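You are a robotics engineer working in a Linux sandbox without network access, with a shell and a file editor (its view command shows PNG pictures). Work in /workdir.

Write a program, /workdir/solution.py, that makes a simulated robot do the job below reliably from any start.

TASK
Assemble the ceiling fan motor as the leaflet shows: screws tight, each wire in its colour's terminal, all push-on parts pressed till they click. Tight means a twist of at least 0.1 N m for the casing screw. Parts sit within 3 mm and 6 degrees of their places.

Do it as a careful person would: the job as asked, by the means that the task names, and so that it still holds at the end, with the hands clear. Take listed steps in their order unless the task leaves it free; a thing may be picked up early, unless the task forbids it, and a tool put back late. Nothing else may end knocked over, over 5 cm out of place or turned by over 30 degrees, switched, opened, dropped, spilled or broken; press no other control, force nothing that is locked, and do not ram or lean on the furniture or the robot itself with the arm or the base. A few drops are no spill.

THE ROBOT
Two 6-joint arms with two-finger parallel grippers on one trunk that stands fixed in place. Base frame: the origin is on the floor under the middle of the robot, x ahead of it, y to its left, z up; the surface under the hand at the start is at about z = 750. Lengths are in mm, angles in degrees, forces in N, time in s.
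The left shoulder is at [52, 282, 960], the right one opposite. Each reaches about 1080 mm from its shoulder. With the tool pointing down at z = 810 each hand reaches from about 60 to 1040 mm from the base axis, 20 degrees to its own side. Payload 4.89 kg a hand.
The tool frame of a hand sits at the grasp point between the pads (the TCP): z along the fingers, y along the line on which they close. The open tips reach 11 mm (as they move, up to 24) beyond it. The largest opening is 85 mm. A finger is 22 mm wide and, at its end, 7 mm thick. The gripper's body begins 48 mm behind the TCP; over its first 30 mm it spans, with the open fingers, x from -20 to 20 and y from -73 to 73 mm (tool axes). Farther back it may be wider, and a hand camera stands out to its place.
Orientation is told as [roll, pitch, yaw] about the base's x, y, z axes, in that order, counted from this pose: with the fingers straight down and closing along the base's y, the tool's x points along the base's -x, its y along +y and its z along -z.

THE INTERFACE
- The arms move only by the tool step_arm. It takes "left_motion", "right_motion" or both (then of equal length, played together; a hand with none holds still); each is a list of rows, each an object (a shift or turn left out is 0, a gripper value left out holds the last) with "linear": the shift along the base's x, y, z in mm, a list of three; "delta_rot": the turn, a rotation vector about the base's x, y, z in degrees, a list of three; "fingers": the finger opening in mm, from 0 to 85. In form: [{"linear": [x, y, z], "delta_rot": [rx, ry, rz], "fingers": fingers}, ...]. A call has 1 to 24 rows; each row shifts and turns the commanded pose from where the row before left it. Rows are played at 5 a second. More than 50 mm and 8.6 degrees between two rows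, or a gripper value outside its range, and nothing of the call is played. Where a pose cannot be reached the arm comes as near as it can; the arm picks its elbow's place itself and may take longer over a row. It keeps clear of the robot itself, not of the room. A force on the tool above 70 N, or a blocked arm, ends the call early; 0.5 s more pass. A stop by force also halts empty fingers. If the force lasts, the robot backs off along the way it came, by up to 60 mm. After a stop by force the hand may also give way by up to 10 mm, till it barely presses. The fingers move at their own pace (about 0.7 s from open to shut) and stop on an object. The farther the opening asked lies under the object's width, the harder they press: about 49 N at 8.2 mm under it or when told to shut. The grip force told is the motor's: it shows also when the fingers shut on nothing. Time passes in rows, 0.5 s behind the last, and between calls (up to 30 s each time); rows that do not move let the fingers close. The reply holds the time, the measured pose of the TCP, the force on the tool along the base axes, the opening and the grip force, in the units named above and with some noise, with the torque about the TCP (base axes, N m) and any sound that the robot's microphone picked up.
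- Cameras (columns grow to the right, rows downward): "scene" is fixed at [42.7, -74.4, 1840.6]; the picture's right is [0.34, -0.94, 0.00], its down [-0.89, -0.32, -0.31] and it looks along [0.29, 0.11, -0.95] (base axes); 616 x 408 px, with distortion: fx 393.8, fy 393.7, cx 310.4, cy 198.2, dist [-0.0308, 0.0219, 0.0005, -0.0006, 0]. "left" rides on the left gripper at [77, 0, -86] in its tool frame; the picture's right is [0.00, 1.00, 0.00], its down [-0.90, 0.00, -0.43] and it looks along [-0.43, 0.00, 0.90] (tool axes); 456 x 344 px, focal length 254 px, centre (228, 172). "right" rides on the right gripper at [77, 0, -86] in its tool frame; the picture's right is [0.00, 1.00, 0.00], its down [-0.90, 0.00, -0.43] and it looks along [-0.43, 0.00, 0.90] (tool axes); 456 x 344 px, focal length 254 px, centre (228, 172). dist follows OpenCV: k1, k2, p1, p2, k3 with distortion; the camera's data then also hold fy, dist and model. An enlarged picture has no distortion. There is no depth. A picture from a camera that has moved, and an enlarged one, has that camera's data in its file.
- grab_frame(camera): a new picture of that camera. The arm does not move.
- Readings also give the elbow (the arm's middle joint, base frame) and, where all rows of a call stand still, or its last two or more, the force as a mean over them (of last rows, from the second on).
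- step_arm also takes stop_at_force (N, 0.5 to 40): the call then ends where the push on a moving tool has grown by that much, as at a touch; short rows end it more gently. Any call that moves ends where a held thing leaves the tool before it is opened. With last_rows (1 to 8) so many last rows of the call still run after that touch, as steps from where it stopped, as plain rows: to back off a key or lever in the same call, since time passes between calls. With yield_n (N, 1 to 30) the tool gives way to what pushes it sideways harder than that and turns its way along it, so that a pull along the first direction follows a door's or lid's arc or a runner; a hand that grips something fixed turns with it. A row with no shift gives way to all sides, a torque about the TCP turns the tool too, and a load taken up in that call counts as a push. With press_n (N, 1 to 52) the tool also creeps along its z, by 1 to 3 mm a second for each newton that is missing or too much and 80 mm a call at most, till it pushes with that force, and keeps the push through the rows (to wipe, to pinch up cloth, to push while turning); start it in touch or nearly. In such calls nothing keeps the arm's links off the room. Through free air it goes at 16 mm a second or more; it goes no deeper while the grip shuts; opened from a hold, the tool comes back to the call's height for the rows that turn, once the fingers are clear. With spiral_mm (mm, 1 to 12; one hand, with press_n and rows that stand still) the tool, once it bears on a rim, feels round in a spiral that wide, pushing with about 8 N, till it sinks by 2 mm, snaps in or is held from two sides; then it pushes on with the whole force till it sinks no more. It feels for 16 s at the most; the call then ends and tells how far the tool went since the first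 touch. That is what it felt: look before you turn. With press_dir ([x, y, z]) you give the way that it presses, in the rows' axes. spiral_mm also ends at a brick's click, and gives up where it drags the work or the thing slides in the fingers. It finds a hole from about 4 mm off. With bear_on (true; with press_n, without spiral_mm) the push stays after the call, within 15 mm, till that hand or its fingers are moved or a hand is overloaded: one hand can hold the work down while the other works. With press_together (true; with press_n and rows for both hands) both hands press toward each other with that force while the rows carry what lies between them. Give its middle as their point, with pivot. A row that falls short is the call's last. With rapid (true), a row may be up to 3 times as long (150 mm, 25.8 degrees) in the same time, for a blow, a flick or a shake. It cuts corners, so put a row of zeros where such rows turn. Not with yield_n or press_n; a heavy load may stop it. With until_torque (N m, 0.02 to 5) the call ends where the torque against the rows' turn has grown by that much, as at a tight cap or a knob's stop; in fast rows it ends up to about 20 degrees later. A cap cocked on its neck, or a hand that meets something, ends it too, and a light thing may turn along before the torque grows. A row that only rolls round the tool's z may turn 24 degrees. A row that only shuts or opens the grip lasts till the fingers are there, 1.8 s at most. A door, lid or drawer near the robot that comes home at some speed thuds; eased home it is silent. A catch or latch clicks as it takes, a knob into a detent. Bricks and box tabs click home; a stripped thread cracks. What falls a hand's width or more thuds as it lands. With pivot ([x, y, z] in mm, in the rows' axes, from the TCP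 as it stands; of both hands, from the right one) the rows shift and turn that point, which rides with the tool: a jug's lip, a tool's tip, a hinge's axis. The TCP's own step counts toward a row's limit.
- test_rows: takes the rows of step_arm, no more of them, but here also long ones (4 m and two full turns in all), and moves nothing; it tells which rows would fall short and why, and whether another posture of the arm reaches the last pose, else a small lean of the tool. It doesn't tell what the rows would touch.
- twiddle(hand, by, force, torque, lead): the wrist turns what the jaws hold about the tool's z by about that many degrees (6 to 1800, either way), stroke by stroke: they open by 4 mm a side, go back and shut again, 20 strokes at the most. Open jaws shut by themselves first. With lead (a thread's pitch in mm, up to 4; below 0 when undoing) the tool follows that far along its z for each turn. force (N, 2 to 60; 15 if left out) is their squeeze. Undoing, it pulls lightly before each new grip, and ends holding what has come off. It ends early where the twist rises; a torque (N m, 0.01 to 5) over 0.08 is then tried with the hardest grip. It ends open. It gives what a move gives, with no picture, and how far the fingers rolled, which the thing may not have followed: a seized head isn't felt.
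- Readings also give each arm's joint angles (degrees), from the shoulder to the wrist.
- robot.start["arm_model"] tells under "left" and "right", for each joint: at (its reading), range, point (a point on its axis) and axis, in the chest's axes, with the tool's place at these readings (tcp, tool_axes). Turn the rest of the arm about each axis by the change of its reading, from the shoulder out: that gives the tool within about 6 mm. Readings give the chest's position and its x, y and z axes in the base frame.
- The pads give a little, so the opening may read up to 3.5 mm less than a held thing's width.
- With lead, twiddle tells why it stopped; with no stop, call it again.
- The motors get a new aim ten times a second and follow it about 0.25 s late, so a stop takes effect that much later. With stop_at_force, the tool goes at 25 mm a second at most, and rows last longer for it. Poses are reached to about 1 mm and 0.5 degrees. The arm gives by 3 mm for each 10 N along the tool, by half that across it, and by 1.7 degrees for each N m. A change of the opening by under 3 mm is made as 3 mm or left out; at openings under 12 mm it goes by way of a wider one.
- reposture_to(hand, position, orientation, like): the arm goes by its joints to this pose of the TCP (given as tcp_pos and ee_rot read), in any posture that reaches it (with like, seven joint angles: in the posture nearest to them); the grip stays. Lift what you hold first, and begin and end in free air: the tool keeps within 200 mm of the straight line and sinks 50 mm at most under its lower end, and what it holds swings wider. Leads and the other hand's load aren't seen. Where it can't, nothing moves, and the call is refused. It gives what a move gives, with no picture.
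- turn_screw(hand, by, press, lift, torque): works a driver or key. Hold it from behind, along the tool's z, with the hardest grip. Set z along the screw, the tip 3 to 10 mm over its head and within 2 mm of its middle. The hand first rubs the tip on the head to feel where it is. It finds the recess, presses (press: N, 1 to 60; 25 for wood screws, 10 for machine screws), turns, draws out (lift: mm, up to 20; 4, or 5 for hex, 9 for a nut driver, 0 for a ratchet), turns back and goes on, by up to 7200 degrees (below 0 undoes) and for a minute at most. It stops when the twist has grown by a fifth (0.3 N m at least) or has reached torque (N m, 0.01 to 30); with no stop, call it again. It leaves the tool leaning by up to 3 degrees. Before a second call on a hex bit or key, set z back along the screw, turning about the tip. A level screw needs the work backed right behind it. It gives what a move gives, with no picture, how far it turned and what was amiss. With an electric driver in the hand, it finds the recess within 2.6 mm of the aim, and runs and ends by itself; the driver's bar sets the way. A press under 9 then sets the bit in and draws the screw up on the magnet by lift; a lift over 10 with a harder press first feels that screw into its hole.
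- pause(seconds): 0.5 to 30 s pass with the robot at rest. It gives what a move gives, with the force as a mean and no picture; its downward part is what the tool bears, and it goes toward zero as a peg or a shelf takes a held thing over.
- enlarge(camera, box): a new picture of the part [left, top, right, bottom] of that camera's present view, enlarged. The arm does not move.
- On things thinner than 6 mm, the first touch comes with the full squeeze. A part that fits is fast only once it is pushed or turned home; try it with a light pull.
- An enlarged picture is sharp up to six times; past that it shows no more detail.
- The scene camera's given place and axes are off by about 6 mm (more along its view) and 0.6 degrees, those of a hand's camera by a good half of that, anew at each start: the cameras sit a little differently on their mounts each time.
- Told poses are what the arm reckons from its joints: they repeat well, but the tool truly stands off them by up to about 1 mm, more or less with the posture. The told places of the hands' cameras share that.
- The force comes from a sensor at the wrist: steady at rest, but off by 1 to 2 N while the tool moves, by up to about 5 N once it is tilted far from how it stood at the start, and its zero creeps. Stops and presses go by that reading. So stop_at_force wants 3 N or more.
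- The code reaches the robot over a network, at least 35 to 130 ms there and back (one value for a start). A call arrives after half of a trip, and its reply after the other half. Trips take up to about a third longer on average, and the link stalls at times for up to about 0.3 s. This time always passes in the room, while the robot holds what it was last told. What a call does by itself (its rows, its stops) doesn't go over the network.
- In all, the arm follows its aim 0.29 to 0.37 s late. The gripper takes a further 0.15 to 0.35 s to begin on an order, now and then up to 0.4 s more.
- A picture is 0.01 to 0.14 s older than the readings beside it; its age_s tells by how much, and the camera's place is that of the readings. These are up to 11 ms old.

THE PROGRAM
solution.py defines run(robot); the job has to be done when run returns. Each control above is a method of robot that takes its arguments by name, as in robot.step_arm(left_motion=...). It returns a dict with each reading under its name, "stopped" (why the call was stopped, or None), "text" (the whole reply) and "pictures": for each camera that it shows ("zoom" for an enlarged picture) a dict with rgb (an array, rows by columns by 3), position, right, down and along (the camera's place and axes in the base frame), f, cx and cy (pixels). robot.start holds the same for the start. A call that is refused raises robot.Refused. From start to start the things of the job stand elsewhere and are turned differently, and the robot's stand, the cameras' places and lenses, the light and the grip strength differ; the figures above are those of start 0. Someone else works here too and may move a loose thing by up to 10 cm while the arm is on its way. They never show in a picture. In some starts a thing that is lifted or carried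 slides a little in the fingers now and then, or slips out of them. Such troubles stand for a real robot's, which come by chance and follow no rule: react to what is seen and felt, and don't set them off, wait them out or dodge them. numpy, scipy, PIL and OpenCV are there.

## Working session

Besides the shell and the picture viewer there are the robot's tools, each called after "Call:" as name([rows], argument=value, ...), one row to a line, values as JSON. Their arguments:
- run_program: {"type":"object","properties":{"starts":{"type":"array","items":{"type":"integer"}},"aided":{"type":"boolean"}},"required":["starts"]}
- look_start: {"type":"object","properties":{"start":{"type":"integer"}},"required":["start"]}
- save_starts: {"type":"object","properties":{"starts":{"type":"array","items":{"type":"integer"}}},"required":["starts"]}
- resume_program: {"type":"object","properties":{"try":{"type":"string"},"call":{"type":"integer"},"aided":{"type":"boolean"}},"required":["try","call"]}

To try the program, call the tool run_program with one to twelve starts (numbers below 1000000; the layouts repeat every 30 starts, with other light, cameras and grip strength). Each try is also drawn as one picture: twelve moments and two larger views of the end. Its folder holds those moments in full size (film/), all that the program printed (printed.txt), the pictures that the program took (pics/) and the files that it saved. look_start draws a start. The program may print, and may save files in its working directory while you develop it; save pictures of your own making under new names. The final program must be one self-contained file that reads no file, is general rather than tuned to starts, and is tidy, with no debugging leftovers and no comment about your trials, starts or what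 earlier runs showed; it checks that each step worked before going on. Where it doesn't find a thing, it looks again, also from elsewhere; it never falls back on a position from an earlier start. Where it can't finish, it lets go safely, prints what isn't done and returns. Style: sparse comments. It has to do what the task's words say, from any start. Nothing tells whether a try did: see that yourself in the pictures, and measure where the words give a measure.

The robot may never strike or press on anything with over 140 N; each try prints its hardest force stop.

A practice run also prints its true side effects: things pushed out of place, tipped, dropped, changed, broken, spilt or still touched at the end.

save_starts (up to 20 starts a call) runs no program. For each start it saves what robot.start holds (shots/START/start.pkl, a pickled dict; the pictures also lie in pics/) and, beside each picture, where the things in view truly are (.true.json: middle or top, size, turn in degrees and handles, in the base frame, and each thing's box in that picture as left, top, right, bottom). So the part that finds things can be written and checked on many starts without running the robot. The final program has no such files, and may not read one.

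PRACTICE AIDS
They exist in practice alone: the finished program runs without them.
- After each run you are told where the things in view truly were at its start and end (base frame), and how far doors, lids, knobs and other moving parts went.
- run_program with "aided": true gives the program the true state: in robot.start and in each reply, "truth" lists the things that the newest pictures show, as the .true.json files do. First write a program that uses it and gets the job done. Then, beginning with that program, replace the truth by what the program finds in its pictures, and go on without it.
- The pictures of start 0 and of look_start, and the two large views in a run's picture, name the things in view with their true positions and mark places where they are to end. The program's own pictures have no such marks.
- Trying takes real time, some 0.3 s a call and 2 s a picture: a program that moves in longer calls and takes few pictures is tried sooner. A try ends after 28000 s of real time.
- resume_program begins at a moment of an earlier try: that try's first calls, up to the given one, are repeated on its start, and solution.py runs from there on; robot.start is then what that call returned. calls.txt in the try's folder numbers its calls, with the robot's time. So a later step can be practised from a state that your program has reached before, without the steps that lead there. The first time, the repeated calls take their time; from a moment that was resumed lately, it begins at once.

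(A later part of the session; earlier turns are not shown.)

Call:
run_program(starts=[312,313,314,315,316,317,318,319,320,321,322,323])

```text
start 312: the program ran to its end; ended at 2101 s after 894 calls; force stops 0; side effects: none; picture: runs/065_start312/film.png
truly, at the start (base frame, mm): fan rotor middle [502.0, -259.0, 773.0], turned 10.0 degrees; wound stator middle [285.0, -248.0, 824.0], turned -159.0 degrees; brass spacer middle [311.0, 382.0, 770.0], turned 115.0 degrees; upper fan casing middle [493.0, 286.0, 784.0], turned -102.0 degrees; stop collar middle [314.0, 110.0, 775.0], turned -90.0 degrees; red-sealed bearing middle [314.0, 305.0, 775.0], turned -90.0 degrees; blue-sealed bearing middle [314.0, 235.0, 775.0], turned -90.0 degrees; casing screw middle [260.0, 267.0, 765.0], turned -175.0 degrees; nylon terminal holder middle [303.0, -108.0, 771.0], turned -78.0 degrees; running capacitor middle [276.0, -359.0, 776.0], turned 28.0 degrees; red wire tail middle [474.0, -370.0, 798.0], turned -90.0 degrees; blue wire tail middle [384.0, -370.0, 798.0], turned -90.0 degrees; black wire tail middle [429.0, -370.0, 798.0], turned -90.0 degrees; rubber shaft cap middle [611.0, -108.0, 770.0], turned -159.0 degrees; fan leaflet middle [769.0, -72.0, 883.0], turned -94.0 degrees; lower fan casing middle [464.0, -40.0, 777.0], turned -90.0 degrees
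truly, at the end (base frame, mm): wound stator middle [465.0, -41.0, 829.0], turned -72.0 degrees; brass spacer middle [465.0, -41.0, 805.0], turned 105.0 degrees; upper fan casing middle [465.0, -41.0, 811.0], turned -91.0 degrees; stop collar middle [465.0, -41.0, 841.0], turned -91.0 degrees; red-sealed bearing middle [465.0, -41.0, 772.0], turned -91.0 degrees; blue-sealed bearing middle [465.0, -41.0, 831.0], turned -91.0 degrees; casing screw middle [420.0, -116.0, 790.0], turned -31.0 degrees; casing screw middle [552.0, -43.0, 790.0], turned -155.0 degrees; casing screw middle [423.0, 35.0, 790.0], turned -30.0 degrees; nylon terminal holder middle [465.0, -35.0, 856.0], turned -92.0 degrees; running capacitor middle [466.0, -8.0, 872.0], turned 41.0 degrees; red wire tail middle [448.0, -71.0, 887.0], turned -90.0 degrees; blue wire tail middle [464.0, -72.0, 887.0], turned -90.0 degrees; black wire tail middle [480.0, -72.0, 887.0], turned -91.0 degrees; rubber shaft cap middle [465.0, -41.0, 886.0], turned -73.0 degrees
The motor is assembled.

start 313: the program ran to its end; ended at 2629 s after 1141 calls; force stops 0; side effects: none; picture: runs/065_start313/film.png
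truly, at the start (base frame, mm): fan rotor middle [574.0, -105.0, 773.0], turned -90.0 degrees; wound stator middle [404.0, -95.0, 828.0], turned -70.0 degrees; brass spacer middle [296.0, 137.0, 763.0], turned -101.0 degrees; upper fan casing middle [561.0, 474.0, 784.0], turned 74.0 degrees; stop collar middle [364.0, 260.0, 775.0], turned -90.0 degrees; blue-sealed bearing middle [364.0, 385.0, 775.0], turned -90.0 degrees; casing screw middle [478.0, 314.0, 766.0], turned -123.0 degrees; casing screw middle [534.0, 231.0, 766.0], turned 23.0 degrees; nylon terminal holder middle [353.0, 42.0, 771.0], turned -78.0 degrees; running capacitor middle [340.0, -206.0, 775.0], turned -68.0 degrees; red wire tail middle [524.0, -220.0, 798.0], turned -90.0 degrees; blue wire tail middle [434.0, -220.0, 798.0], turned -90.0 degrees; black wire tail middle [479.0, -220.0, 798.0], turned -90.0 degrees; rubber shaft cap middle [645.0, -228.0, 770.0], turned 57.0 degrees; lower fan casing middle [514.0, 110.0, 777.0], turned -90.0 degrees; fan job board middle [494.0, 110.0, 763.0], turned -90.0 degrees
truly, at the end (base frame, mm): wound stator middle [516.0, 109.0, 829.0], turned -73.0 degrees; upper fan casing middle [516.0, 109.0, 811.0], turned 29.0 degrees; stop collar middle [516.0, 109.0, 841.0], turned -92.0 degrees; blue-sealed bearing middle [516.0, 109.0, 831.0], turned -90.0 degrees; casing screw middle [603.0, 109.0, 790.0], turned -153.0 degrees; casing screw middle [471.0, 35.0, 790.0], turned -54.0 degrees; casing screw middle [473.0, 185.0, 790.0], turned 10.0 degrees; nylon terminal holder middle [516.0, 116.0, 856.0], turned -92.0 degrees; running capacitor middle [517.0, 143.0, 872.0], turned 10.0 degrees; red wire tail middle [499.0, 79.0, 887.0],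 turned -90.0 degrees; blue wire tail middle [515.0, 79.0, 887.0], turned -91.0 degrees; black wire tail middle [531.0, 78.0, 887.0], turned -92.0 degrees; rubber shaft cap middle [516.0, 109.0, 886.0], turned 146.0 degrees
The motor is assembled.

start 314: the program ran to its end; ended at 2456 s after 1065 calls; force stops 0; side effects: none; picture: runs/065_start314/film.png
truly, at the start (base frame, mm): fan rotor middle [474.0, -255.0, 773.0], turned -90.0 degrees; wound stator middle [304.0, -245.0, 828.0], turned -70.0 degrees; brass spacer middle [186.0, 230.0, 761.0], turned -92.0 degrees; upper fan casing middle [462.0, 334.0, 784.0], turned 43.0 degrees; stop collar middle [264.0, 110.0, 775.0], turned -90.0 degrees; red-sealed bearing middle [264.0, 305.0, 775.0], turned -90.0 degrees; blue-sealed bearing middle [264.0, 235.0, 775.0], turned -90.0 degrees; casing screw middle [275.0, -24.0, 766.0], turned -132.0 degrees; casing screw middle [185.0, 296.0, 754.0], turned -20.0 degrees; casing screw middle [231.0, 167.0, 766.0], turned -157.0 degrees; nylon terminal holder middle [253.0, -108.0, 771.0], turned -78.0 degrees; running capacitor middle [339.0, -399.0, 776.0], turned 61.0 degrees; red wire tail middle [424.0, -370.0, 798.0], turned -90.0 degrees; blue wire tail middle [334.0, -370.0, 798.0], turned -90.0 degrees; black wire tail middle [379.0, -370.0, 798.0], turned -90.0 degrees; rubber shaft cap middle [552.0, -365.0, 770.0], turned 167.0 degrees
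truly, at the end (base frame, mm): fan rotor middle [416.0, -40.0, 785.0], turned -61.0 degrees; wound stator middle [417.0, -40.0, 829.0], turned -73.0 degrees; upper fan casing middle [417.0, -40.0, 811.0], turned 32.0 degrees; stop collar middle [417.0, -39.0, 842.0], turned -90.0 degrees; red-sealed bearing middle [417.0, -40.0, 772.0], turned 168.0 degrees; blue-sealed bearing middle [417.0, -40.0, 831.0], turned -88.0 degrees; casing screw middle [504.0, -37.0, 790.0], turned -135.0 degrees; casing screw middle [375.0, -116.0, 790.0], turned -57.0 degrees; casing screw middle [371.0, 34.0, 790.0], turned 8.0 degrees; nylon terminal holder middle [417.0, -33.0, 856.0], turned -90.0 degrees; running capacitor middle [417.0, -7.0, 873.0], turned -122.0 degrees; red wire tail middle [401.0, -70.0, 887.0], turned -90.0 degrees; blue wire tail middle [417.0, -70.0, 887.0], turned -89.0 degrees; black wire tail middle [433.0, -70.0, 887.0], turned -89.0 degrees; rubber shaft cap middle [417.0, -39.0, 886.0], turned -101.0 degrees
The motor is assembled.

start 315: the program ran to its end; ended at 2446 s after 1002 calls; force stops 0; side effects: none; picture: runs/065_start315/film.png
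truly, at the start (base frame, mm): fan rotor middle [640.0, -232.0, 771.0], turned 76.0 degrees; wound stator middle [354.0, -95.0, 828.0], turned -70.0 degrees; brass spacer middle [323.0, 518.0, 770.0], turned -35.0 degrees; upper fan casing middle [489.0, 385.0, 784.0], turned -65.0 degrees; stop collar middle [314.0, 260.0, 775.0], turned -90.0 degrees; red-sealed bearing middle [314.0, 455.0, 775.0], turned -90.0 degrees; blue-sealed bearing middle [314.0, 385.0, 775.0], turned -90.0 degrees; casing screw middle [273.0, 432.0, 766.0], turned 171.0 degrees; casing screw middle [273.0, 291.0, 766.0], turned 116.0 degrees; casing screw middle [342.0, 148.0, 766.0], turned 60.0 degrees; nylon terminal holder middle [326.0, 51.0, 771.0], turned -88.0 degrees; running capacitor middle [268.0, -213.0, 775.0], turned 70.0 degrees; red wire tail middle [474.0, -220.0, 798.0], turned -90.0 degrees; blue wire tail middle [384.0, -220.0, 798.0], turned -90.0 degrees; black wire tail middle [429.0, -220.0, 798.0], turned -90.0 degrees; rubber shaft cap middle [587.0, 45.0, 770.0], turned -86.0 degrees
truly, at the end (base frame, mm): wound stator middle [464.0, 108.0, 829.0], turned -68.0 degrees; brass spacer middle [464.0, 108.0, 805.0], turned -31.0 degrees; upper fan casing middle [464.0, 108.0, 811.0], turned -91.0 degrees; stop collar middle [464.0, 108.0, 842.0], turned -90.0 degrees; red-sealed bearing middle [464.0, 108.0, 772.0], turned -91.0 degrees; blue-sealed bearing middle [464.0, 108.0, 831.0], turned -99.0 degrees; casing screw middle [420.0, 33.0, 790.0], turned -45.0 degrees; casing screw middle [421.0, 184.0, 790.0], turned -159.0 degrees; casing screw middle [551.0, 108.0, 790.0], turned -43.0 degrees; nylon terminal holder middle [464.0, 115.0, 856.0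], turned -90.0 degrees; running capacitor middle [464.0, 141.0, 873.0], turned -86.0 degrees; red wire tail middle [448.0, 78.0, 887.0], turned -88.0 degrees; blue wire tail middle [464.0, 78.0, 887.0], turned -88.0 degrees; black wire tail middle [480.0, 78.0, 887.0], turned -88.0 degrees; rubber shaft cap middle [464.0, 108.0, 886.0], turned 52.0 degrees
The motor is assembled.

start 316: the program ran to its end; ended at 2476 s after 1077 calls; force stops 0; side effects: none; picture: runs/065_start316/film.png
truly, at the start (base frame, mm): fan rotor middle [624.0, -205.0, 773.0], turned -90.0 degrees; wound stator middle [454.0, -195.0, 828.0], turned -70.0 degrees; brass spacer middle [347.0, 139.0, 758.0], turned 168.0 degrees; upper fan casing middle [602.0, 356.0, 784.0], turned -94.0 degrees; stop collar middle [414.0, 160.0, 775.0], turned -90.0 degrees; red-sealed bearing middle [414.0, 355.0, 775.0], turned -90.0 degrees; blue-sealed bearing middle [414.0, 285.0, 775.0], turned -90.0 degrees; casing screw middle [349.0, -3.0, 754.0], turned 32.0 degrees; casing screw middle [348.0, -209.0, 754.0], turned 100.0 degrees; casing screw middle [342.0, -116.0, 754.0], turned 164.0 degrees; nylon terminal holder middle [403.0, -58.0, 771.0], turned -78.0 degrees; running capacitor middle [381.0, -372.0, 775.0], turned 161.0 degrees; red wire tail middle [574.0, -320.0, 798.0], turned -90.0 degrees; blue wire tail middle [484.0, -320.0, 798.0], turned -90.0 degrees; black wire tail middle [529.0, -320.0, 798.0], turned -90.0 degrees; rubber shaft cap middle [689.0, -90.0, 770.0], turned 117.0 degrees
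truly, at the end (base frame, mm): wound stator middle [566.0, 9.0, 829.0], turned -72.0 degrees; upper fan casing middle [567.0, 10.0, 811.0], turned -91.0 degrees; stop collar middle [567.0, 9.0, 841.0], turned -63.0 degrees; blue-sealed bearing middle [567.0, 10.0, 831.0], turned -91.0 degrees; casing screw middle [653.0, 8.0, 790.0], turned 55.0 degrees; casing screw middle [524.0, 85.0, 790.0], turned -73.0 degrees; casing screw middle [522.0, -66.0, 790.0], turned -133.0 degrees; nylon terminal holder middle [566.0, 16.0, 856.0], turned -91.0 degrees; running capacitor middle [567.0, 42.0, 873.0], turned -168.0 degrees; red wire tail middle [550.0, -21.0, 887.0], turned -51.0 degrees; blue wire tail middle [566.0, -21.0, 887.0], turned -89.0 degrees; black wire tail middle [582.0, -22.0, 887.0], turned -91.0 degrees; rubber shaft cap middle [566.0, 9.0, 886.0], turned -148.0 degrees
The motor is assembled.

start 317: the program ran to its end; ended at 2483 s after 1072 calls; force stops 0; side effects: none; picture: runs/065_start317/film.png
truly, at the start (base frame, mm): fan rotor middle [474.0, -205.0, 773.0], turned -90.0 degrees; wound stator middle [304.0, -195.0, 828.0], turned -70.0 degrees; brass spacer middle [188.0, 381.0, 761.0], turned -89.0 degrees; upper fan casing middle [494.0, 355.0, 784.0], turned -8.0 degrees; stop collar middle [264.0, 160.0, 775.0], turned -90.0 degrees; red-sealed bearing middle [264.0, 355.0, 775.0], turned -90.0 degrees; blue-sealed bearing middle [264.0, 285.0, 775.0], turned -90.0 degrees; casing screw middle [281.0, 197.0, 766.0], turned 94.0 degrees; casing screw middle [192.0, 177.0, 754.0], turned 45.0 degrees; casing screw middle [261.0, 128.0, 766.0], turned -139.0 degrees; nylon terminal holder middle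 [246.0, -39.0, 771.0], turned 146.0 degrees; running capacitor middle [241.0, -329.0, 776.0], turned 3.0 degrees; red wire tail middle [424.0, -320.0, 798.0], turned -90.0 degrees; blue wire tail middle [334.0, -320.0, 798.0], turned -90.0 degrees; black wire tail middle [379.0, -320.0, 798.0], turned -90.0 degrees; rubber shaft cap middle [522.0, -406.0, 770.0], turned -86.0 degrees
truly, at the end (base frame, mm): fan rotor middle [416.0, 10.0, 785.0], turned -61.0 degrees; wound stator middle [415.0, 10.0, 829.0], turned -71.0 degrees; brass spacer middle [415.0, 10.0, 805.0], turned 67.0 degrees; upper fan casing middle [415.0, 10.0, 811.0], turned 30.0 degrees; stop collar middle [415.0, 10.0, 841.0], turned -91.0 degrees; red-sealed bearing middle [415.0, 10.0, 772.0], turned -91.0 degrees; blue-sealed bearing middle [415.0, 10.0, 831.0], turned -91.0 degrees; casing screw middle [372.0, 86.0, 790.0], turned 9.0 degrees; casing screw middle [370.0, -65.0, 790.0], turned -158.0 degrees; casing screw middle [502.0, 9.0, 790.0], turned -161.0 degrees; nylon terminal holder middle [415.0, 16.0, 856.0], turned -90.0 degrees; running capacitor middle [415.0, 43.0, 872.0], turned -57.0 degrees; red wire tail middle [399.0, -21.0, 887.0], turned -90.0 degrees; blue wire tail middle [415.0, -21.0, 887.0], turned -91.0 degrees; black wire tail middle [431.0, -21.0, 887.0], turned -91.0 degrees; rubber shaft cap middle [415.0, 10.0, 886.0], turned 3.0 degrees
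The motor is assembled.

start 318: the program ran to its end; ended at 2485 s after 1121 calls; force stops 0; side effects: none; picture: runs/065_start318/film.png
truly, at the start (base frame, mm): fan rotor middle [474.0, -205.0, 773.0], turned -90.0 degrees; wound stator middle [237.0, -188.0, 824.0], turned -100.0 degrees; brass spacer middle [196.0, 335.0, 758.0], turned 66.0 degrees; upper fan casing middle [454.0, 251.0, 784.0], turned -12.0 degrees; stop collar middle [264.0, 160.0, 775.0], turned -90.0 degrees; red-sealed bearing middle [264.0, 355.0, 775.0], turned -90.0 degrees; blue-sealed bearing middle [264.0, 285.0, 775.0], turned -90.0 degrees; running capacitor middle [286.0, -346.0, 776.0], turned -162.0 degrees; red wire tail middle [424.0, -320.0, 798.0], turned -90.0 degrees; blue wire tail middle [334.0, -320.0, 798.0], turned -90.0 degrees; black wire tail middle [379.0, -320.0, 798.0], turned -90.0 degrees; rubber shaft cap middle [577.0, -307.0, 770.0], turned 132.0 degrees; fan leaflet middle [735.0, 41.0, 883.0], turned -87.0 degrees; red screwdriver middle [379.0, -395.0, 777.0], turned -180.0 degrees; lower fan casing middle [414.0, 10.0, 777.0], turned -90.0 degrees
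truly, at the end (base frame, mm): wound stator middle [416.0, 10.0, 829.0], turned 169.0 degrees; upper fan casing middle [416.0, 11.0, 811.0], turned 30.0 degrees; stop collar middle [416.0, 11.0, 841.0], turned -107.0 degrees; blue-sealed bearing middle [416.0, 11.0, 831.0], turned -91.0 degrees; casing screw middle [372.0, -64.0, 790.0], turned 7.0 degrees; casing screw middle [503.0, 10.0, 790.0], turned -172.0 degrees; casing screw middle [373.0, 86.0, 790.0], turned 143.0 degrees; nylon terminal holder middle [416.0, 17.0, 856.0], turned -91.0 degrees; running capacitor middle [416.0, 44.0, 873.0], turned -11.0 degrees; red wire tail middle [400.0, -20.0, 887.0], turned -91.0 degrees; blue wire tail middle [416.0, -20.0, 887.0], turned -91.0 degrees; black wire tail middle [432.0, -20.0, 887.0], turned -47.0 degrees; rubber shaft cap middle [416.0, 10.0, 886.0], turned -141.0 degrees
The motor is assembled.

start 319: the program ran to its end; ended at 2357 s after 1069 calls; force stops 0; side effects: none; picture: runs/065_start319/film.png
truly, at the start (base frame, mm): fan rotor middle [581.0, -180.0, 773.0], turned -179.0 degrees; wound stator middle [404.0, -195.0, 828.0], turned -70.0 degrees; brass spacer middle [316.0, 219.0, 770.0], turned -65.0 degrees; upper fan casing middle [539.0, 285.0, 784.0], turned -65.0 degrees; stop collar middle [364.0, 160.0, 775.0], turned -90.0 degrees; red-sealed bearing middle [364.0, 355.0, 775.0], turned -90.0 degrees; blue-sealed bearing middle [364.0, 285.0, 775.0], turned -90.0 degrees; casing screw middle [315.0, 328.0, 764.0], turned -89.0 degrees; casing screw middle [348.0, 198.0, 766.0], turned 176.0 degrees; nylon terminal holder middle [304.0, -39.0, 770.0], turned -95.0 degrees; running capacitor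 middle [343.0, -333.0, 775.0], turned -130.0 degrees; red wire tail middle [524.0, -320.0, 798.0], turned -90.0 degrees; blue wire tail middle [434.0, -320.0, 798.0], turned -90.0 degrees; black wire tail middle [479.0, -320.0, 798.0], turned -90.0 degrees; rubber shaft cap middle [666.0, -334.0, 770.0], turned -92.0 degrees; red screwdriver middle [479.0, -395.0, 777.0], turned -180.0 degrees
truly, at the end (base frame, mm): wound stator middle [517.0, 10.0, 829.0], turned -72.0 degrees; upper fan casing middle [516.0, 10.0, 811.0], turned -91.0 degrees; stop collar middle [517.0, 10.0, 842.0], turned -90.0 degrees; blue-sealed bearing middle [516.0, 10.0, 831.0], turned -91.0 degrees; casing screw middle [472.0, -65.0, 790.0], turned -142.0 degrees; casing screw middle [474.0, 85.0, 790.0], turned -118.0 degrees; casing screw middle [604.0, 9.0, 790.0], turned -155.0 degrees; nylon terminal holder middle [517.0, 17.0, 856.0], turned -90.0 degrees; running capacitor middle [517.0, 43.0, 873.0], turned 170.0 degrees; red wire tail middle [501.0, -20.0, 887.0], turned -90.0 degrees; blue wire tail middle [517.0, -20.0, 887.0], turned -91.0 degrees; black wire tail middle [533.0, -21.0, 887.0], turned -91.0 degrees; rubber shaft cap middle [517.0, 10.0, 886.0], turned -3.0 degrees
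The motor is assembled.

start 320: the program ran to its end; ended at 2346 s after 1016 calls; force stops 0; side effects: none; picture: runs/065_start320/film.png
truly, at the start (base frame, mm): fan rotor middle [624.0, -205.0, 773.0], turned -90.0 degrees; wound stator middle [454.0, -195.0, 828.0], turned -70.0 degrees; brass spacer middle [535.0, 195.0, 770.0], turned 60.0 degrees; upper fan casing middle [626.0, 356.0, 784.0], turned -9.0 degrees; stop collar middle [414.0, 160.0, 775.0], turned -90.0 degrees; red-sealed bearing middle [414.0, 355.0, 775.0], turned -90.0 degrees; blue-sealed bearing middle [414.0, 285.0, 775.0], turned -90.0 degrees; casing screw middle [372.0, 107.0, 766.0], turned -180.0 degrees; casing screw middle [343.0, 304.0, 754.0], turned -159.0 degrees; casing screw middle [498.0, 123.0, 766.0], turned -6.0 degrees; nylon terminal holder middle [376.0, -34.0, 771.0], turned 40.0 degrees; running capacitor middle [448.0, -330.0, 775.0], turned -21.0 degrees; red wire tail middle [574.0, -320.0, 798.0], turned -90.0 degrees; blue wire tail middle [484.0, -320.0, 798.0], turned -90.0 degrees; black wire tail middle [529.0, -320.0, 798.0], turned -90.0 degrees; rubber shaft cap middle [743.0, -255.0, 763.0], turned 77.0 degrees
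truly, at the end (base frame, mm): wound stator middle [566.0, 9.0, 829.0], turned -72.0 degrees; upper fan casing middle [566.0, 9.0, 811.0], turned 30.0 degrees; stop collar middle [566.0, 8.0, 841.0], turned -91.0 degrees; blue-sealed bearing middle [566.0, 9.0, 831.0], turned -90.0 degrees; casing screw middle [523.0, 85.0, 790.0], turned 13.0 degrees; casing screw middle [522.0, -66.0, 790.0], turned -95.0 degrees; casing screw middle [653.0, 8.0, 790.0], turned -122.0 degrees; nylon terminal holder middle [566.0, 16.0, 856.0], turned -92.0 degrees; running capacitor middle [567.0, 42.0, 873.0], turned 179.0 degrees; red wire tail middle [549.0, -21.0, 887.0], turned -91.0 degrees; blue wire tail middle [565.0, -22.0, 887.0], turned -91.0 degrees; black wire tail middle [581.0, -22.0, 887.0], turned -91.0 degrees; rubber shaft cap middle [566.0, 9.0, 886.0], turned 91.0 degrees
The motor is assembled.

start 321: the program ran to its end; ended at 2391 s after 1024 calls; force stops 0; side effects: none; picture: runs/065_start321/film.png
truly, at the start (base frame, mm): fan rotor middle [624.0, -205.0, 773.0], turned -90.0 degrees; wound stator middle [454.0, -195.0, 828.0], turned -70.0 degrees; brass spacer middle [388.0, 210.0, 770.0], turned -7.0 degrees; upper fan casing middle [618.0, 272.0, 784.0], turned -85.0 degrees; stop collar middle [414.0, 160.0, 775.0], turned -90.0 degrees; red-sealed bearing middle [414.0, 355.0, 775.0], turned -90.0 degrees; blue-sealed bearing middle [414.0, 285.0, 775.0], turned -90.0 degrees; casing screw middle [433.0, 122.0, 766.0], turned 168.0 degrees; casing screw middle [350.0, 30.0, 754.0], turned 17.0 degrees; casing screw middle [351.0, 103.0, 754.0], turned 169.0 degrees; nylon terminal holder middle [403.0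, -58.0, 771.0], turned -78.0 degrees; running capacitor middle [369.0, -308.0, 776.0], turned -178.0 degrees; red wire tail middle [574.0, -320.0, 798.0], turned -90.0 degrees; blue wire tail middle [484.0, -320.0, 798.0], turned -90.0 degrees; black wire tail middle [529.0, -320.0, 798.0], turned -90.0 degrees; rubber shaft cap middle [765.0, -227.0, 758.0], turned -56.0 degrees
truly, at the end (base frame, mm): fan rotor middle [566.0, 10.0, 785.0], turned -62.0 degrees; wound stator middle [566.0, 9.0, 829.0], turned -72.0 degrees; brass spacer middle [566.0, 10.0, 805.0], turned 2.0 degrees; upper fan casing middle [566.0, 9.0, 811.0], turned -90.0 degrees; stop collar middle [566.0, 9.0, 841.0], turned -91.0 degrees; blue-sealed bearing middle [566.0, 9.0, 831.0], turned -90.0 degrees; casing screw middle [523.0, 85.0, 790.0], turned 7.0 degrees; casing screw middle [522.0, -65.0, 790.0], turned 85.0 degrees; casing screw middle [653.0, 9.0, 790.0], turned -37.0 degrees; nylon terminal holder middle [566.0, 16.0, 856.0], turned -91.0 degrees; running capacitor middle [567.0, 42.0, 873.0], turned 174.0 degrees; red wire tail middle [549.0, -21.0, 887.0], turned -90.0 degrees; blue wire tail middle [565.0, -21.0, 887.0], turned -90.0 degrees; black wire tail middle [581.0, -22.0, 887.0], turned -91.0 degrees; rubber shaft cap middle [566.0, 9.0, 886.0], turned -123.0 degrees
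The motor is assembled.

start 322: the program ran to its end; ended at 2350 s after 965 calls; force stops 0; side effects: none; picture: runs/065_start322/film.png
truly, at the start (base frame, mm): fan rotor middle [574.0, -155.0, 773.0], turned -90.0 degrees; wound stator middle [404.0, -145.0, 828.0], turned -70.0 degrees; brass spacer middle [364.0, 270.0, 770.0], turned -90.0 degrees; upper fan casing middle [539.0, 335.0, 784.0], turned -65.0 degrees; stop collar middle [364.0, 210.0, 775.0], turned -90.0 degrees; red-sealed bearing middle [364.0, 405.0, 775.0], turned -90.0 degrees; blue-sealed bearing middle [364.0, 335.0, 775.0], turned -90.0 degrees; casing screw middle [318.0, 232.0, 766.0], turned -7.0 degrees; casing screw middle [303.0, 99.0, 760.0], turned -156.0 degrees; nylon terminal holder middle [299.0, 27.0, 768.0], turned 78.0 degrees; running capacitor middle [333.0, -329.0, 775.0], turned -108.0 degrees; red wire tail middle [524.0, -270.0, 798.0], turned -90.0 degrees; blue wire tail middle [434.0, -270.0, 798.0], turned -90.0 degrees; black wire tail middle [479.0, -270.0, 798.0], turned -90.0 degrees; rubber shaft cap middle [663.0, -313.0, 770.0], turned 128.0 degrees; red screwdriver middle [479.0, -345.0, 777.0], turned -180.0 degrees
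truly, at the end (base frame, mm): wound stator middle [516.0, 60.0, 829.0], turned -72.0 degrees; upper fan casing middle [516.0, 59.0, 811.0], turned -91.0 degrees; stop collar middle [516.0, 59.0, 841.0], turned -91.0 degrees; blue-sealed bearing middle [516.0, 59.0, 831.0], turned -91.0 degrees; casing screw middle [472.0, -15.0, 790.0], turned -152.0 degrees; casing screw middle [603.0, 59.0, 790.0], turned -131.0 degrees; casing screw middle [473.0, 135.0, 790.0], turned -144.0 degrees; nylon terminal holder middle [516.0, 66.0, 856.0], turned -91.0 degrees; running capacitor middle [516.0, 92.0, 873.0], turned -171.0 degrees; red wire tail middle [500.0, 29.0, 887.0], turned -90.0 degrees; blue wire tail middle [516.0, 29.0, 887.0], turned -91.0 degrees; black wire tail middle [532.0, 29.0, 887.0], turned -90.0 degrees; rubber shaft cap middle [516.0, 60.0, 886.0], turned -143.0 degrees
The motor is assembled.

start 323: the program ran to its end; ended at 3072 s after 1314 calls; force stops 0; side effects: none; picture: runs/065_start323/film.png
truly, at the start (base frame, mm): fan rotor middle [478.0, -215.0, 773.0], turned -6.0 degrees; wound stator middle [304.0, -195.0, 828.0], turned -70.0 degrees; brass spacer middle [261.0, 474.0, 761.0], turned 179.0 degrees; upper fan casing middle [444.0, 256.0, 784.0], turned 96.0 degrees; stop collar middle [264.0, 160.0, 775.0], turned -90.0 degrees; red-sealed bearing middle [264.0, 355.0, 775.0], turned -90.0 degrees; blue-sealed bearing middle [264.0, 285.0, 775.0], turned -90.0 degrees; casing screw middle [233.0, 223.0, 766.0], turned -11.0 degrees; casing screw middle [283.0, 41.0, 766.0], turned -122.0 degrees; casing screw middle [379.0, -292.0, 766.0], turned 50.0 degrees; nylon terminal holder middle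 [253.0, -58.0, 771.0], turned -78.0 degrees; running capacitor middle [231.0, -340.0, 775.0], turned 76.0 degrees; red wire tail middle [424.0, -320.0, 798.0], turned -90.0 degrees; blue wire tail middle [334.0, -320.0, 798.0], turned -90.0 degrees; black wire tail middle [379.0, -320.0, 798.0], turned -90.0 degrees; rubber shaft cap middle [572.0, -342.0, 770.0], turned 92.0 degrees
truly, at the end (base frame, mm): wound stator middle [416.0, 9.0, 829.0], turned -70.0 degrees; brass spacer middle [416.0, 9.0, 805.0], turned 36.0 degrees; upper fan casing middle [416.0, 9.0, 811.0], turned 148.0 degrees; stop collar middle [416.0, 9.0, 841.0], turned -93.0 degrees; red-sealed bearing middle [416.0, 9.0, 772.0], turned -91.0 degrees; blue-sealed bearing middle [416.0, 9.0, 831.0], turned -91.0 degrees; casing screw middle [374.0, 85.0, 790.0], turned -170.0 degrees; casing screw middle [503.0, 8.0, 790.0], turned -137.0 degrees; casing screw middle [371.0, -66.0, 790.0], turned 89.0 degrees; nylon terminal holder middle [416.0, 16.0, 856.0], turned -91.0 degrees; running capacitor middle [416.0, 43.0, 872.0], turned -10.0 degrees; red wire tail middle [400.0, -21.0, 887.0], turned -88.0 degrees; blue wire tail middle [416.0, -21.0, 887.0], turned -122.0 degrees; black wire tail middle [432.0, -22.0, 887.0], turned -89.0 degrees; rubber shaft cap middle [416.0, 9.0, 886.0], turned -175.0 degrees
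The motor is assembled.
```

```bash
cd /workdir && cmp solution.py /tmp/solution_065.py && echo same && ls runs/065_start323 && for s in $(seq 312 323); do echo $s $(awk '{$1="";$2="";$3=""; print}' runs/065_start$s/calls.txt | cut -c1-70 | sort | uniq -c | sort -rn | tr -s ' ' | tr '\n' ';' | cut -c1-260); done
```

```text
same
calls.txt
film
film.png
pics
printed.txt
solution.py
312 619 step_arm; 161 enlarge; 98 test_rows; 9 turn_screw; 7 grab_frame;
313 754 step_arm; 227 enlarge; 134 test_rows; 17 grab_frame; 9 turn_screw;
314 752 step_arm; 193 enlarge; 103 test_rows; 9 turn_screw; 8 grab_frame;
315 676 step_arm; 185 enlarge; 122 test_rows; 11 turn_screw; 8 grab_frame;
316 759 step_arm; 199 enlarge; 99 test_rows; 10 turn_screw; 10 grab_frame;
317 732 step_arm; 182 enlarge; 141 test_rows; 10 turn_screw; 7 grab_frame;
318 782 step_arm; 190 enlarge; 132 test_rows; 9 turn_screw; 8 grab_frame;
319 741 step_arm; 193 enlarge; 118 test_rows; 9 turn_screw; 8 grab_frame;
320 699 step_arm; 197 enlarge; 97 test_rows; 14 grab_frame; 9 turn_screw;
321 723 step_arm; 190 enlarge; 93 test_rows; 10 turn_screw; 8 grab_frame;
322 657 step_arm; 187 enlarge; 101 test_rows; 11 grab_frame; 9 turn_screw;
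323 936 step_arm; 224 enlarge; 136 test_rows; 10 turn_screw; 8 grab_frame;
```

View /workdir/runs/065_start323/film.png

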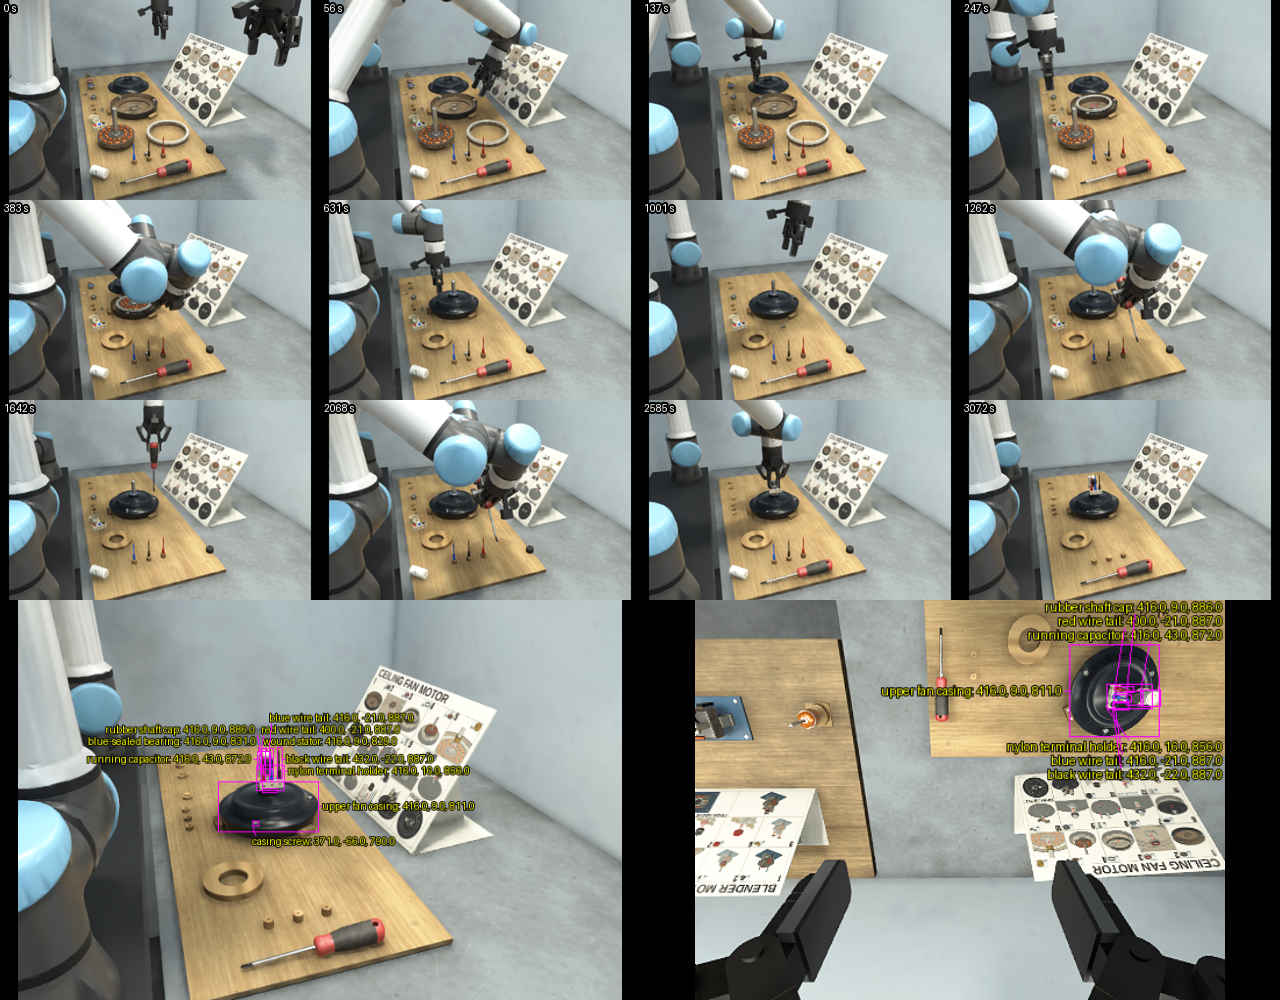

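Call:
run_program(starts=[324,325,326,327,328,329])

```text
start 324: the program ran to its end; ended at 2485 s after 1064 calls; force stops 1, the hardest at 70 N; side effects: none; picture: runs/066_start324/film.png
truly, at the start (base frame, mm): fan rotor middle [624.0, -205.0, 773.0], turned -90.0 degrees; wound stator middle [454.0, -195.0, 828.0], turned -70.0 degrees; brass spacer middle [362.0, 331.0, 770.0], turned -60.0 degrees; upper fan casing middle [599.0, 360.0, 784.0], turned 90.0 degrees; stop collar middle [414.0, 160.0, 775.0], turned -90.0 degrees; red-sealed bearing middle [414.0, 355.0, 775.0], turned -90.0 degrees; blue-sealed bearing middle [414.0, 285.0, 775.0], turned -90.0 degrees; casing screw middle [337.0, 122.0, 754.0], turned 156.0 degrees; casing screw middle [347.0, -143.0, 754.0], turned 132.0 degrees; casing screw middle [452.0, 125.0, 766.0], turned -4.0 degrees; nylon terminal holder middle [376.0, -26.0, 771.0], turned -29.0 degrees; running capacitor middle [394.0, -322.0, 775.0], turned -100.0 degrees; red wire tail middle [574.0, -320.0, 798.0], turned -90.0 degrees; blue wire tail middle [484.0, -320.0, 798.0], turned -90.0 degrees; black wire tail middle [529.0, -320.0, 798.0], turned -90.0 degrees; rubber shaft cap middle [697.0, -368.0, 770.0], turned -81.0 degrees
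truly, at the end (base frame, mm): wound stator middle [567.0, 9.0, 829.0], turned -71.0 degrees; upper fan casing middle [567.0, 9.0, 811.0], turned 150.0 degrees; stop collar middle [567.0, 9.0, 841.0], turned -90.0 degrees; blue-sealed bearing middle [567.0, 9.0, 831.0], turned -91.0 degrees; casing screw middle [522.0, -65.0, 790.0], turned 103.0 degrees; casing screw middle [524.0, 85.0, 790.0], turned -39.0 degrees; casing screw middle [654.0, 8.0, 790.0], turned -138.0 degrees; nylon terminal holder middle [567.0, 16.0, 856.0], turned -90.0 degrees; running capacitor middle [567.0, 42.0, 873.0], turned -169.0 degrees; red wire tail middle [551.0, -21.0, 887.0], turned -90.0 degrees; blue wire tail middle [567.0, -21.0, 887.0], turned -90.0 degrees; black wire tail middle [583.0, -21.0, 887.0], turned -90.0 degrees; rubber shaft cap middle [567.0, 9.0, 886.0], turned 11.0 degrees
The motor is assembled.

start 325: the program ran to its end; ended at 2679 s after 1175 calls; force stops 0; side effects: none; picture: runs/066_start325/film.png
truly, at the start (base frame, mm): fan rotor middle [524.0, -105.0, 773.0], turned -90.0 degrees; wound stator middle [362.0, -105.0, 828.0], turned -11.0 degrees; brass spacer middle [236.0, 357.0, 761.0], turned 89.0 degrees; upper fan casing middle [502.0, 392.0, 784.0], turned -97.0 degrees; stop collar middle [314.0, 260.0, 775.0], turned -90.0 degrees; red-sealed bearing middle [314.0, 455.0, 775.0], turned -90.0 degrees; blue-sealed bearing middle [314.0, 385.0, 775.0], turned -90.0 degrees; nylon terminal holder middle [277.0, 27.0, 771.0], turned -22.0 degrees; running capacitor middle [271.0, -214.0, 775.0], turned -93.0 degrees; red wire tail middle [474.0, -220.0, 798.0], turned -90.0 degrees; blue wire tail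 middle [384.0, -220.0, 798.0], turned -90.0 degrees; black wire tail middle [429.0, -220.0, 798.0], turned -90.0 degrees; rubber shaft cap middle [573.0, -276.0, 770.0], turned 61.0 degrees; red screwdriver middle [429.0, -295.0, 777.0], turned -180.0 degrees; lower fan casing middle [464.0, 110.0, 777.0], turned -90.0 degrees; fan leaflet middle [768.0, 139.0, 883.0], turned -90.0 degrees
truly, at the end (base frame, mm): fan rotor middle [465.0, 111.0, 785.0], turned -54.0 degrees; wound stator middle [465.0, 112.0, 829.0], turned -12.0 degrees; brass spacer middle [465.0, 111.0, 805.0], turned 34.0 degrees; upper fan casing middle [465.0, 112.0, 811.0], turned -87.0 degrees; stop collar middle [465.0, 112.0, 841.0], turned -87.0 degrees; red-sealed bearing middle [465.0, 112.0, 772.0], turned -86.0 degrees; blue-sealed bearing middle [465.0, 112.0, 831.0], turned -87.0 degrees; casing screw middle [426.0, 34.0, 790.0], turned 130.0 degrees; casing screw middle [417.0, 185.0, 790.0], turned -36.0 degrees; casing screw middle [552.0, 117.0, 790.0], turned 35.0 degrees; nylon terminal holder middle [465.0, 118.0, 856.0], turned -88.0 degrees; running capacitor middle [464.0, 145.0, 873.0], turned 172.0 degrees; red wire tail middle [451.0, 80.0, 887.0], turned -86.0 degrees; blue wire tail middle [467.0, 81.0, 887.0], turned -86.0 degrees; black wire tail middle [483.0, 82.0, 887.0], turned -87.0 degrees; rubber shaft cap middle [465.0, 112.0, 886.0], turned 178.0 degrees
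The motor is assembled.

start 326: the program ran to its end; ended at 2333 s after 975 calls; force stops 1, the hardest at 70 N; side effects: none; picture: runs/066_start326/film.png
truly, at the start (base frame, mm): fan rotor middle [574.0, -255.0, 773.0], turned -90.0 degrees; wound stator middle [340.0, -275.0, 825.0], turned -167.0 degrees; brass spacer middle [333.0, 360.0, 770.0], turned 147.0 degrees; upper fan casing middle [539.0, 235.0, 784.0], turned -65.0 degrees; stop collar middle [364.0, 110.0, 775.0], turned -90.0 degrees; red-sealed bearing middle [364.0, 305.0, 775.0], turned -90.0 degrees; blue-sealed bearing middle [364.0, 235.0, 775.0], turned -90.0 degrees; casing screw middle [298.0, -84.0, 754.0], turned -116.0 degrees; casing screw middle [315.0, 106.0, 766.0], turned 142.0 degrees; casing screw middle [474.0, -304.0, 766.0], turned -39.0 degrees; nylon terminal holder middle [353.0, -108.0, 771.0], turned -78.0 degrees; running capacitor middle [348.0, -374.0, 776.0], turned 41.0 degrees; red wire tail middle [524.0, -370.0, 798.0], turned -90.0 degrees; blue wire tail middle [434.0, -370.0, 798.0], turned -90.0 degrees; black wire tail middle [479.0, -370.0, 798.0], turned -90.0 degrees; rubber shaft cap middle [721.0, -373.0, 758.0], turned -136.0 degrees
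truly, at the end (base frame, mm): fan rotor middle [517.0, -40.0, 785.0], turned -56.0 degrees; wound stator middle [516.0, -40.0, 829.0], turned -109.0 degrees; brass spacer middle [516.0, -40.0, 805.0], turned 172.0 degrees; upper fan casing middle [516.0, -40.0, 811.0], turned -90.0 degrees; stop collar middle [516.0, -41.0, 841.0], turned -90.0 degrees; blue-sealed bearing middle [516.0, -40.0, 831.0], turned -93.0 degrees; casing screw middle [472.0, 34.0, 790.0], turned 172.0 degrees; casing screw middle [473.0, -117.0, 790.0], turned 129.0 degrees; casing screw middle [603.0, -40.0, 790.0], turned 75.0 degrees; nylon terminal holder middle [516.0, -34.0, 856.0], turned -91.0 degrees; running capacitor middle [517.0, -7.0, 873.0], turned 161.0 degrees; red wire tail middle [500.0, -71.0, 887.0], turned -89.0 degrees; blue wire tail middle [516.0, -71.0, 887.0], turned -90.0 degrees; black wire tail middle [532.0, -71.0, 887.0], turned -89.0 degrees; rubber shaft cap middle [516.0, -40.0, 886.0], turned -54.0 degrees
The motor is assembled.

start 327: the program ran to its end; ended at 2067 s after 873 calls; force stops 0; side effects: none; picture: runs/066_start327/film.png
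truly, at the start (base frame, mm): fan rotor middle [524.0, -205.0, 773.0], turned -90.0 degrees; wound stator middle [354.0, -195.0, 828.0], turned -70.0 degrees; brass spacer middle [280.0, 419.0, 770.0], turned -37.0 degrees; upper fan casing middle [489.0, 285.0, 784.0], turned -65.0 degrees; stop collar middle [314.0, 160.0, 775.0], turned -90.0 degrees; red-sealed bearing middle [314.0, 355.0, 775.0], turned -90.0 degrees; blue-sealed bearing middle [314.0, 285.0, 775.0], turned -90.0 degrees; casing screw middle [355.0, 128.0, 766.0], turned -5.0 degrees; casing screw middle [323.0, 209.0, 766.0], turned 153.0 degrees; casing screw middle [274.0, 54.0, 766.0], turned 59.0 degrees; nylon terminal holder middle [293.0, -29.0, 771.0], turned -75.0 degrees; running capacitor middle [272.0, -337.0, 775.0], turned -53.0 degrees; red wire tail middle [474.0, -320.0, 798.0], turned -90.0 degrees; blue wire tail middle [384.0, -320.0, 798.0], turned -90.0 degrees; black wire tail middle [429.0, -320.0, 798.0], turned -90.0 degrees; rubber shaft cap middle [624.0, -364.0, 770.0], turned 48.0 degrees
truly, at the end (base frame, mm): fan rotor middle [466.0, 9.0, 785.0], turned -59.0 degrees; wound stator middle [466.0, 9.0, 829.0], turned -71.0 degrees; brass spacer middle [466.0, 9.0, 805.0], turned -36.0 degrees; upper fan casing middle [466.0, 9.0, 811.0], turned -91.0 degrees; stop collar middle [466.0, 9.0, 841.0], turned -120.0 degrees; red-sealed bearing middle [466.0, 10.0, 772.0], turned -90.0 degrees; blue-sealed bearing middle [466.0, 9.0, 831.0], turned -89.0 degrees; casing screw middle [553.0, 8.0, 790.0], turned -135.0 degrees; casing screw middle [424.0, 86.0, 790.0], turned 3.0 degrees; casing screw middle [421.0, -65.0, 790.0], turned 129.0 degrees; nylon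 terminal holder middle [466.0, 16.0, 856.0], turned -91.0 degrees; running capacitor middle [467.0, 42.0, 873.0], turned 11.0 degrees; red wire tail middle [450.0, -21.0, 887.0], turned -90.0 degrees; blue wire tail middle [466.0, -21.0, 887.0], turned -90.0 degrees; black wire tail middle [482.0, -22.0, 887.0], turned -91.0 degrees; rubber shaft cap middle [466.0, 9.0, 886.0], turned 138.0 degrees
The motor is assembled.

start 328: the program ran to its end; ended at 2490 s after 1116 calls; force stops 0; side effects: none; picture: runs/066_start328/film.png
truly, at the start (base frame, mm): fan rotor middle [474.0, -255.0, 773.0], turned -90.0 degrees; wound stator middle [239.0, -274.0, 824.0], turned 102.0 degrees; brass spacer middle [213.0, 351.0, 770.0], turned -150.0 degrees; upper fan casing middle [439.0, 235.0, 784.0], turned -65.0 degrees; stop collar middle [264.0, 110.0, 775.0], turned -90.0 degrees; red-sealed bearing middle [264.0, 305.0, 775.0], turned -90.0 degrees; blue-sealed bearing middle [264.0, 235.0, 775.0], turned -90.0 degrees; running capacitor middle [264.0, -370.0, 785.0], turned -90.0 degrees; red wire tail middle [424.0, -370.0, 798.0], turned -90.0 degrees; blue wire tail middle [334.0, -370.0, 798.0], turned -90.0 degrees; black wire tail middle [379.0, -370.0, 798.0], turned -90.0 degrees; rubber shaft cap middle [528.0, -414.0, 770.0], turned -79.0 degrees; fan leaflet middle [724.0, -3.0, 883.0], turned -93.0 degrees; lower fan casing middle [414.0, -40.0, 777.0], turned -90.0 degrees; fan job board middle [394.0, -40.0, 763.0], turned -90.0 degrees; red screwdriver middle [379.0, -445.0, 777.0], turned -180.0 degrees
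truly, at the end (base frame, mm): wound stator middle [416.0, -41.0, 829.0], turned 161.0 degrees; upper fan casing middle [416.0, -41.0, 811.0], turned -92.0 degrees; stop collar middle [416.0, -41.0, 841.0], turned -109.0 degrees; blue-sealed bearing middle [416.0, -41.0, 831.0], turned -91.0 degrees; casing screw middle [371.0, -115.0, 790.0], turned -42.0 degrees; casing screw middle [503.0, -43.0, 790.0], turned 44.0 degrees; casing screw middle [374.0, 35.0, 790.0], turned -31.0 degrees; nylon terminal holder middle [416.0, -34.0, 856.0], turned -92.0 degrees; running capacitor middle [417.0, -8.0, 873.0], turned 179.0 degrees; red wire tail middle [399.0, -71.0, 887.0], turned -91.0 degrees; blue wire tail middle [415.0, -71.0, 887.0], turned -90.0 degrees; black wire tail middle [431.0, -72.0, 887.0], turned -91.0 degrees; rubber shaft cap middle [416.0, -41.0, 886.0], turned 10.0 degrees
The motor is assembled.

start 329: the program ran to its end; ended at 2200 s after 941 calls; force stops 0; side effects: none; picture: runs/066_start329/film.png
truly, at the start (base frame, mm): fan rotor middle [524.0, -255.0, 773.0], turned -90.0 degrees; wound stator middle [345.0, -240.0, 828.0], turned 75.0 degrees; brass spacer middle [260.0, 297.0, 770.0], turned 117.0 degrees; upper fan casing middle [495.0, 202.0, 784.0], turned 95.0 degrees; stop collar middle [314.0, 110.0, 775.0], turned -90.0 degrees; red-sealed bearing middle [314.0, 305.0, 775.0], turned -90.0 degrees; blue-sealed bearing middle [314.0, 235.0, 775.0], turned -90.0 degrees; casing screw middle [242.0, 255.0, 754.0], turned 134.0 degrees; casing screw middle [339.0, 68.0, 766.0], turned -103.0 degrees; casing screw middle [275.0, 2.0, 766.0], turned -167.0 degrees; nylon terminal holder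 middle [289.0, -95.0, 771.0], turned -96.0 degrees; running capacitor middle [272.0, -384.0, 775.0], turned -82.0 degrees; red wire tail middle [474.0, -370.0, 798.0], turned -90.0 degrees; blue wire tail middle [384.0, -370.0, 798.0], turned -90.0 degrees; black wire tail middle [429.0, -370.0, 798.0], turned -90.0 degrees; rubber shaft cap middle [598.0, -367.0, 770.0], turned 71.0 degrees
truly, at the end (base frame, mm): fan rotor middle [467.0, -40.0, 785.0], turned 59.0 degrees; wound stator middle [467.0, -40.0, 829.0], turned -166.0 degrees; brass spacer middle [467.0, -40.0, 805.0], turned -135.0 degrees; upper fan casing middle [466.0, -40.0, 811.0], turned 149.0 degrees; stop collar middle [467.0, -40.0, 841.0], turned -91.0 degrees; blue-sealed bearing middle [466.0, -40.0, 831.0], turned -90.0 degrees; casing screw middle [422.0, -115.0, 790.0], turned -164.0 degrees; casing screw middle [554.0, -41.0, 790.0], turned -177.0 degrees; casing screw middle [424.0, 36.0, 790.0], turned -30.0 degrees; nylon terminal holder middle [467.0, -33.0, 856.0], turned -91.0 degrees; running capacitor middle [467.0, -7.0, 873.0], turned -12.0 degrees; red wire tail middle [450.0, -70.0, 887.0], turned -91.0 degrees; blue wire tail middle [466.0, -71.0, 887.0], turned -90.0 degrees; black wire tail middle [482.0, -71.0, 887.0], turned -91.0 degrees; rubber shaft cap middle [467.0, -40.0, 886.0], turned 161.0 degrees
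The motor is assembled.
```

```bash
cd /workdir && cmp solution.py runs/066_start329/solution.py && cmp solution.py runs/065_start312/solution.py && echo same && python3 - <<'E'
import glob
from PIL import Image,ImageDraw
fs=[sorted(glob.glob(d+'/film/11_*.png'))[0] for d in sorted(glob.glob('runs/06[56]_start3*'))]
w,h=400,260
M=Image.new('RGB',(w*5,h*4))
for k,f in enumerate(fs):
    i=Image.open(f).convert('RGB'); W,H=i.size
    i=i.crop((int(.15*W),int(.25*H),int(.9*W),H)).resize((w,h),Image.LANCZOS); ImageDraw.Draw(i).text((3,3),f.split('/')[1],fill=(255,255,0)); M.paste(i,((k%5)*w,(k//5)*h))
M.save('m.png'); print(len(fs))
E
```

```text
same
18
```

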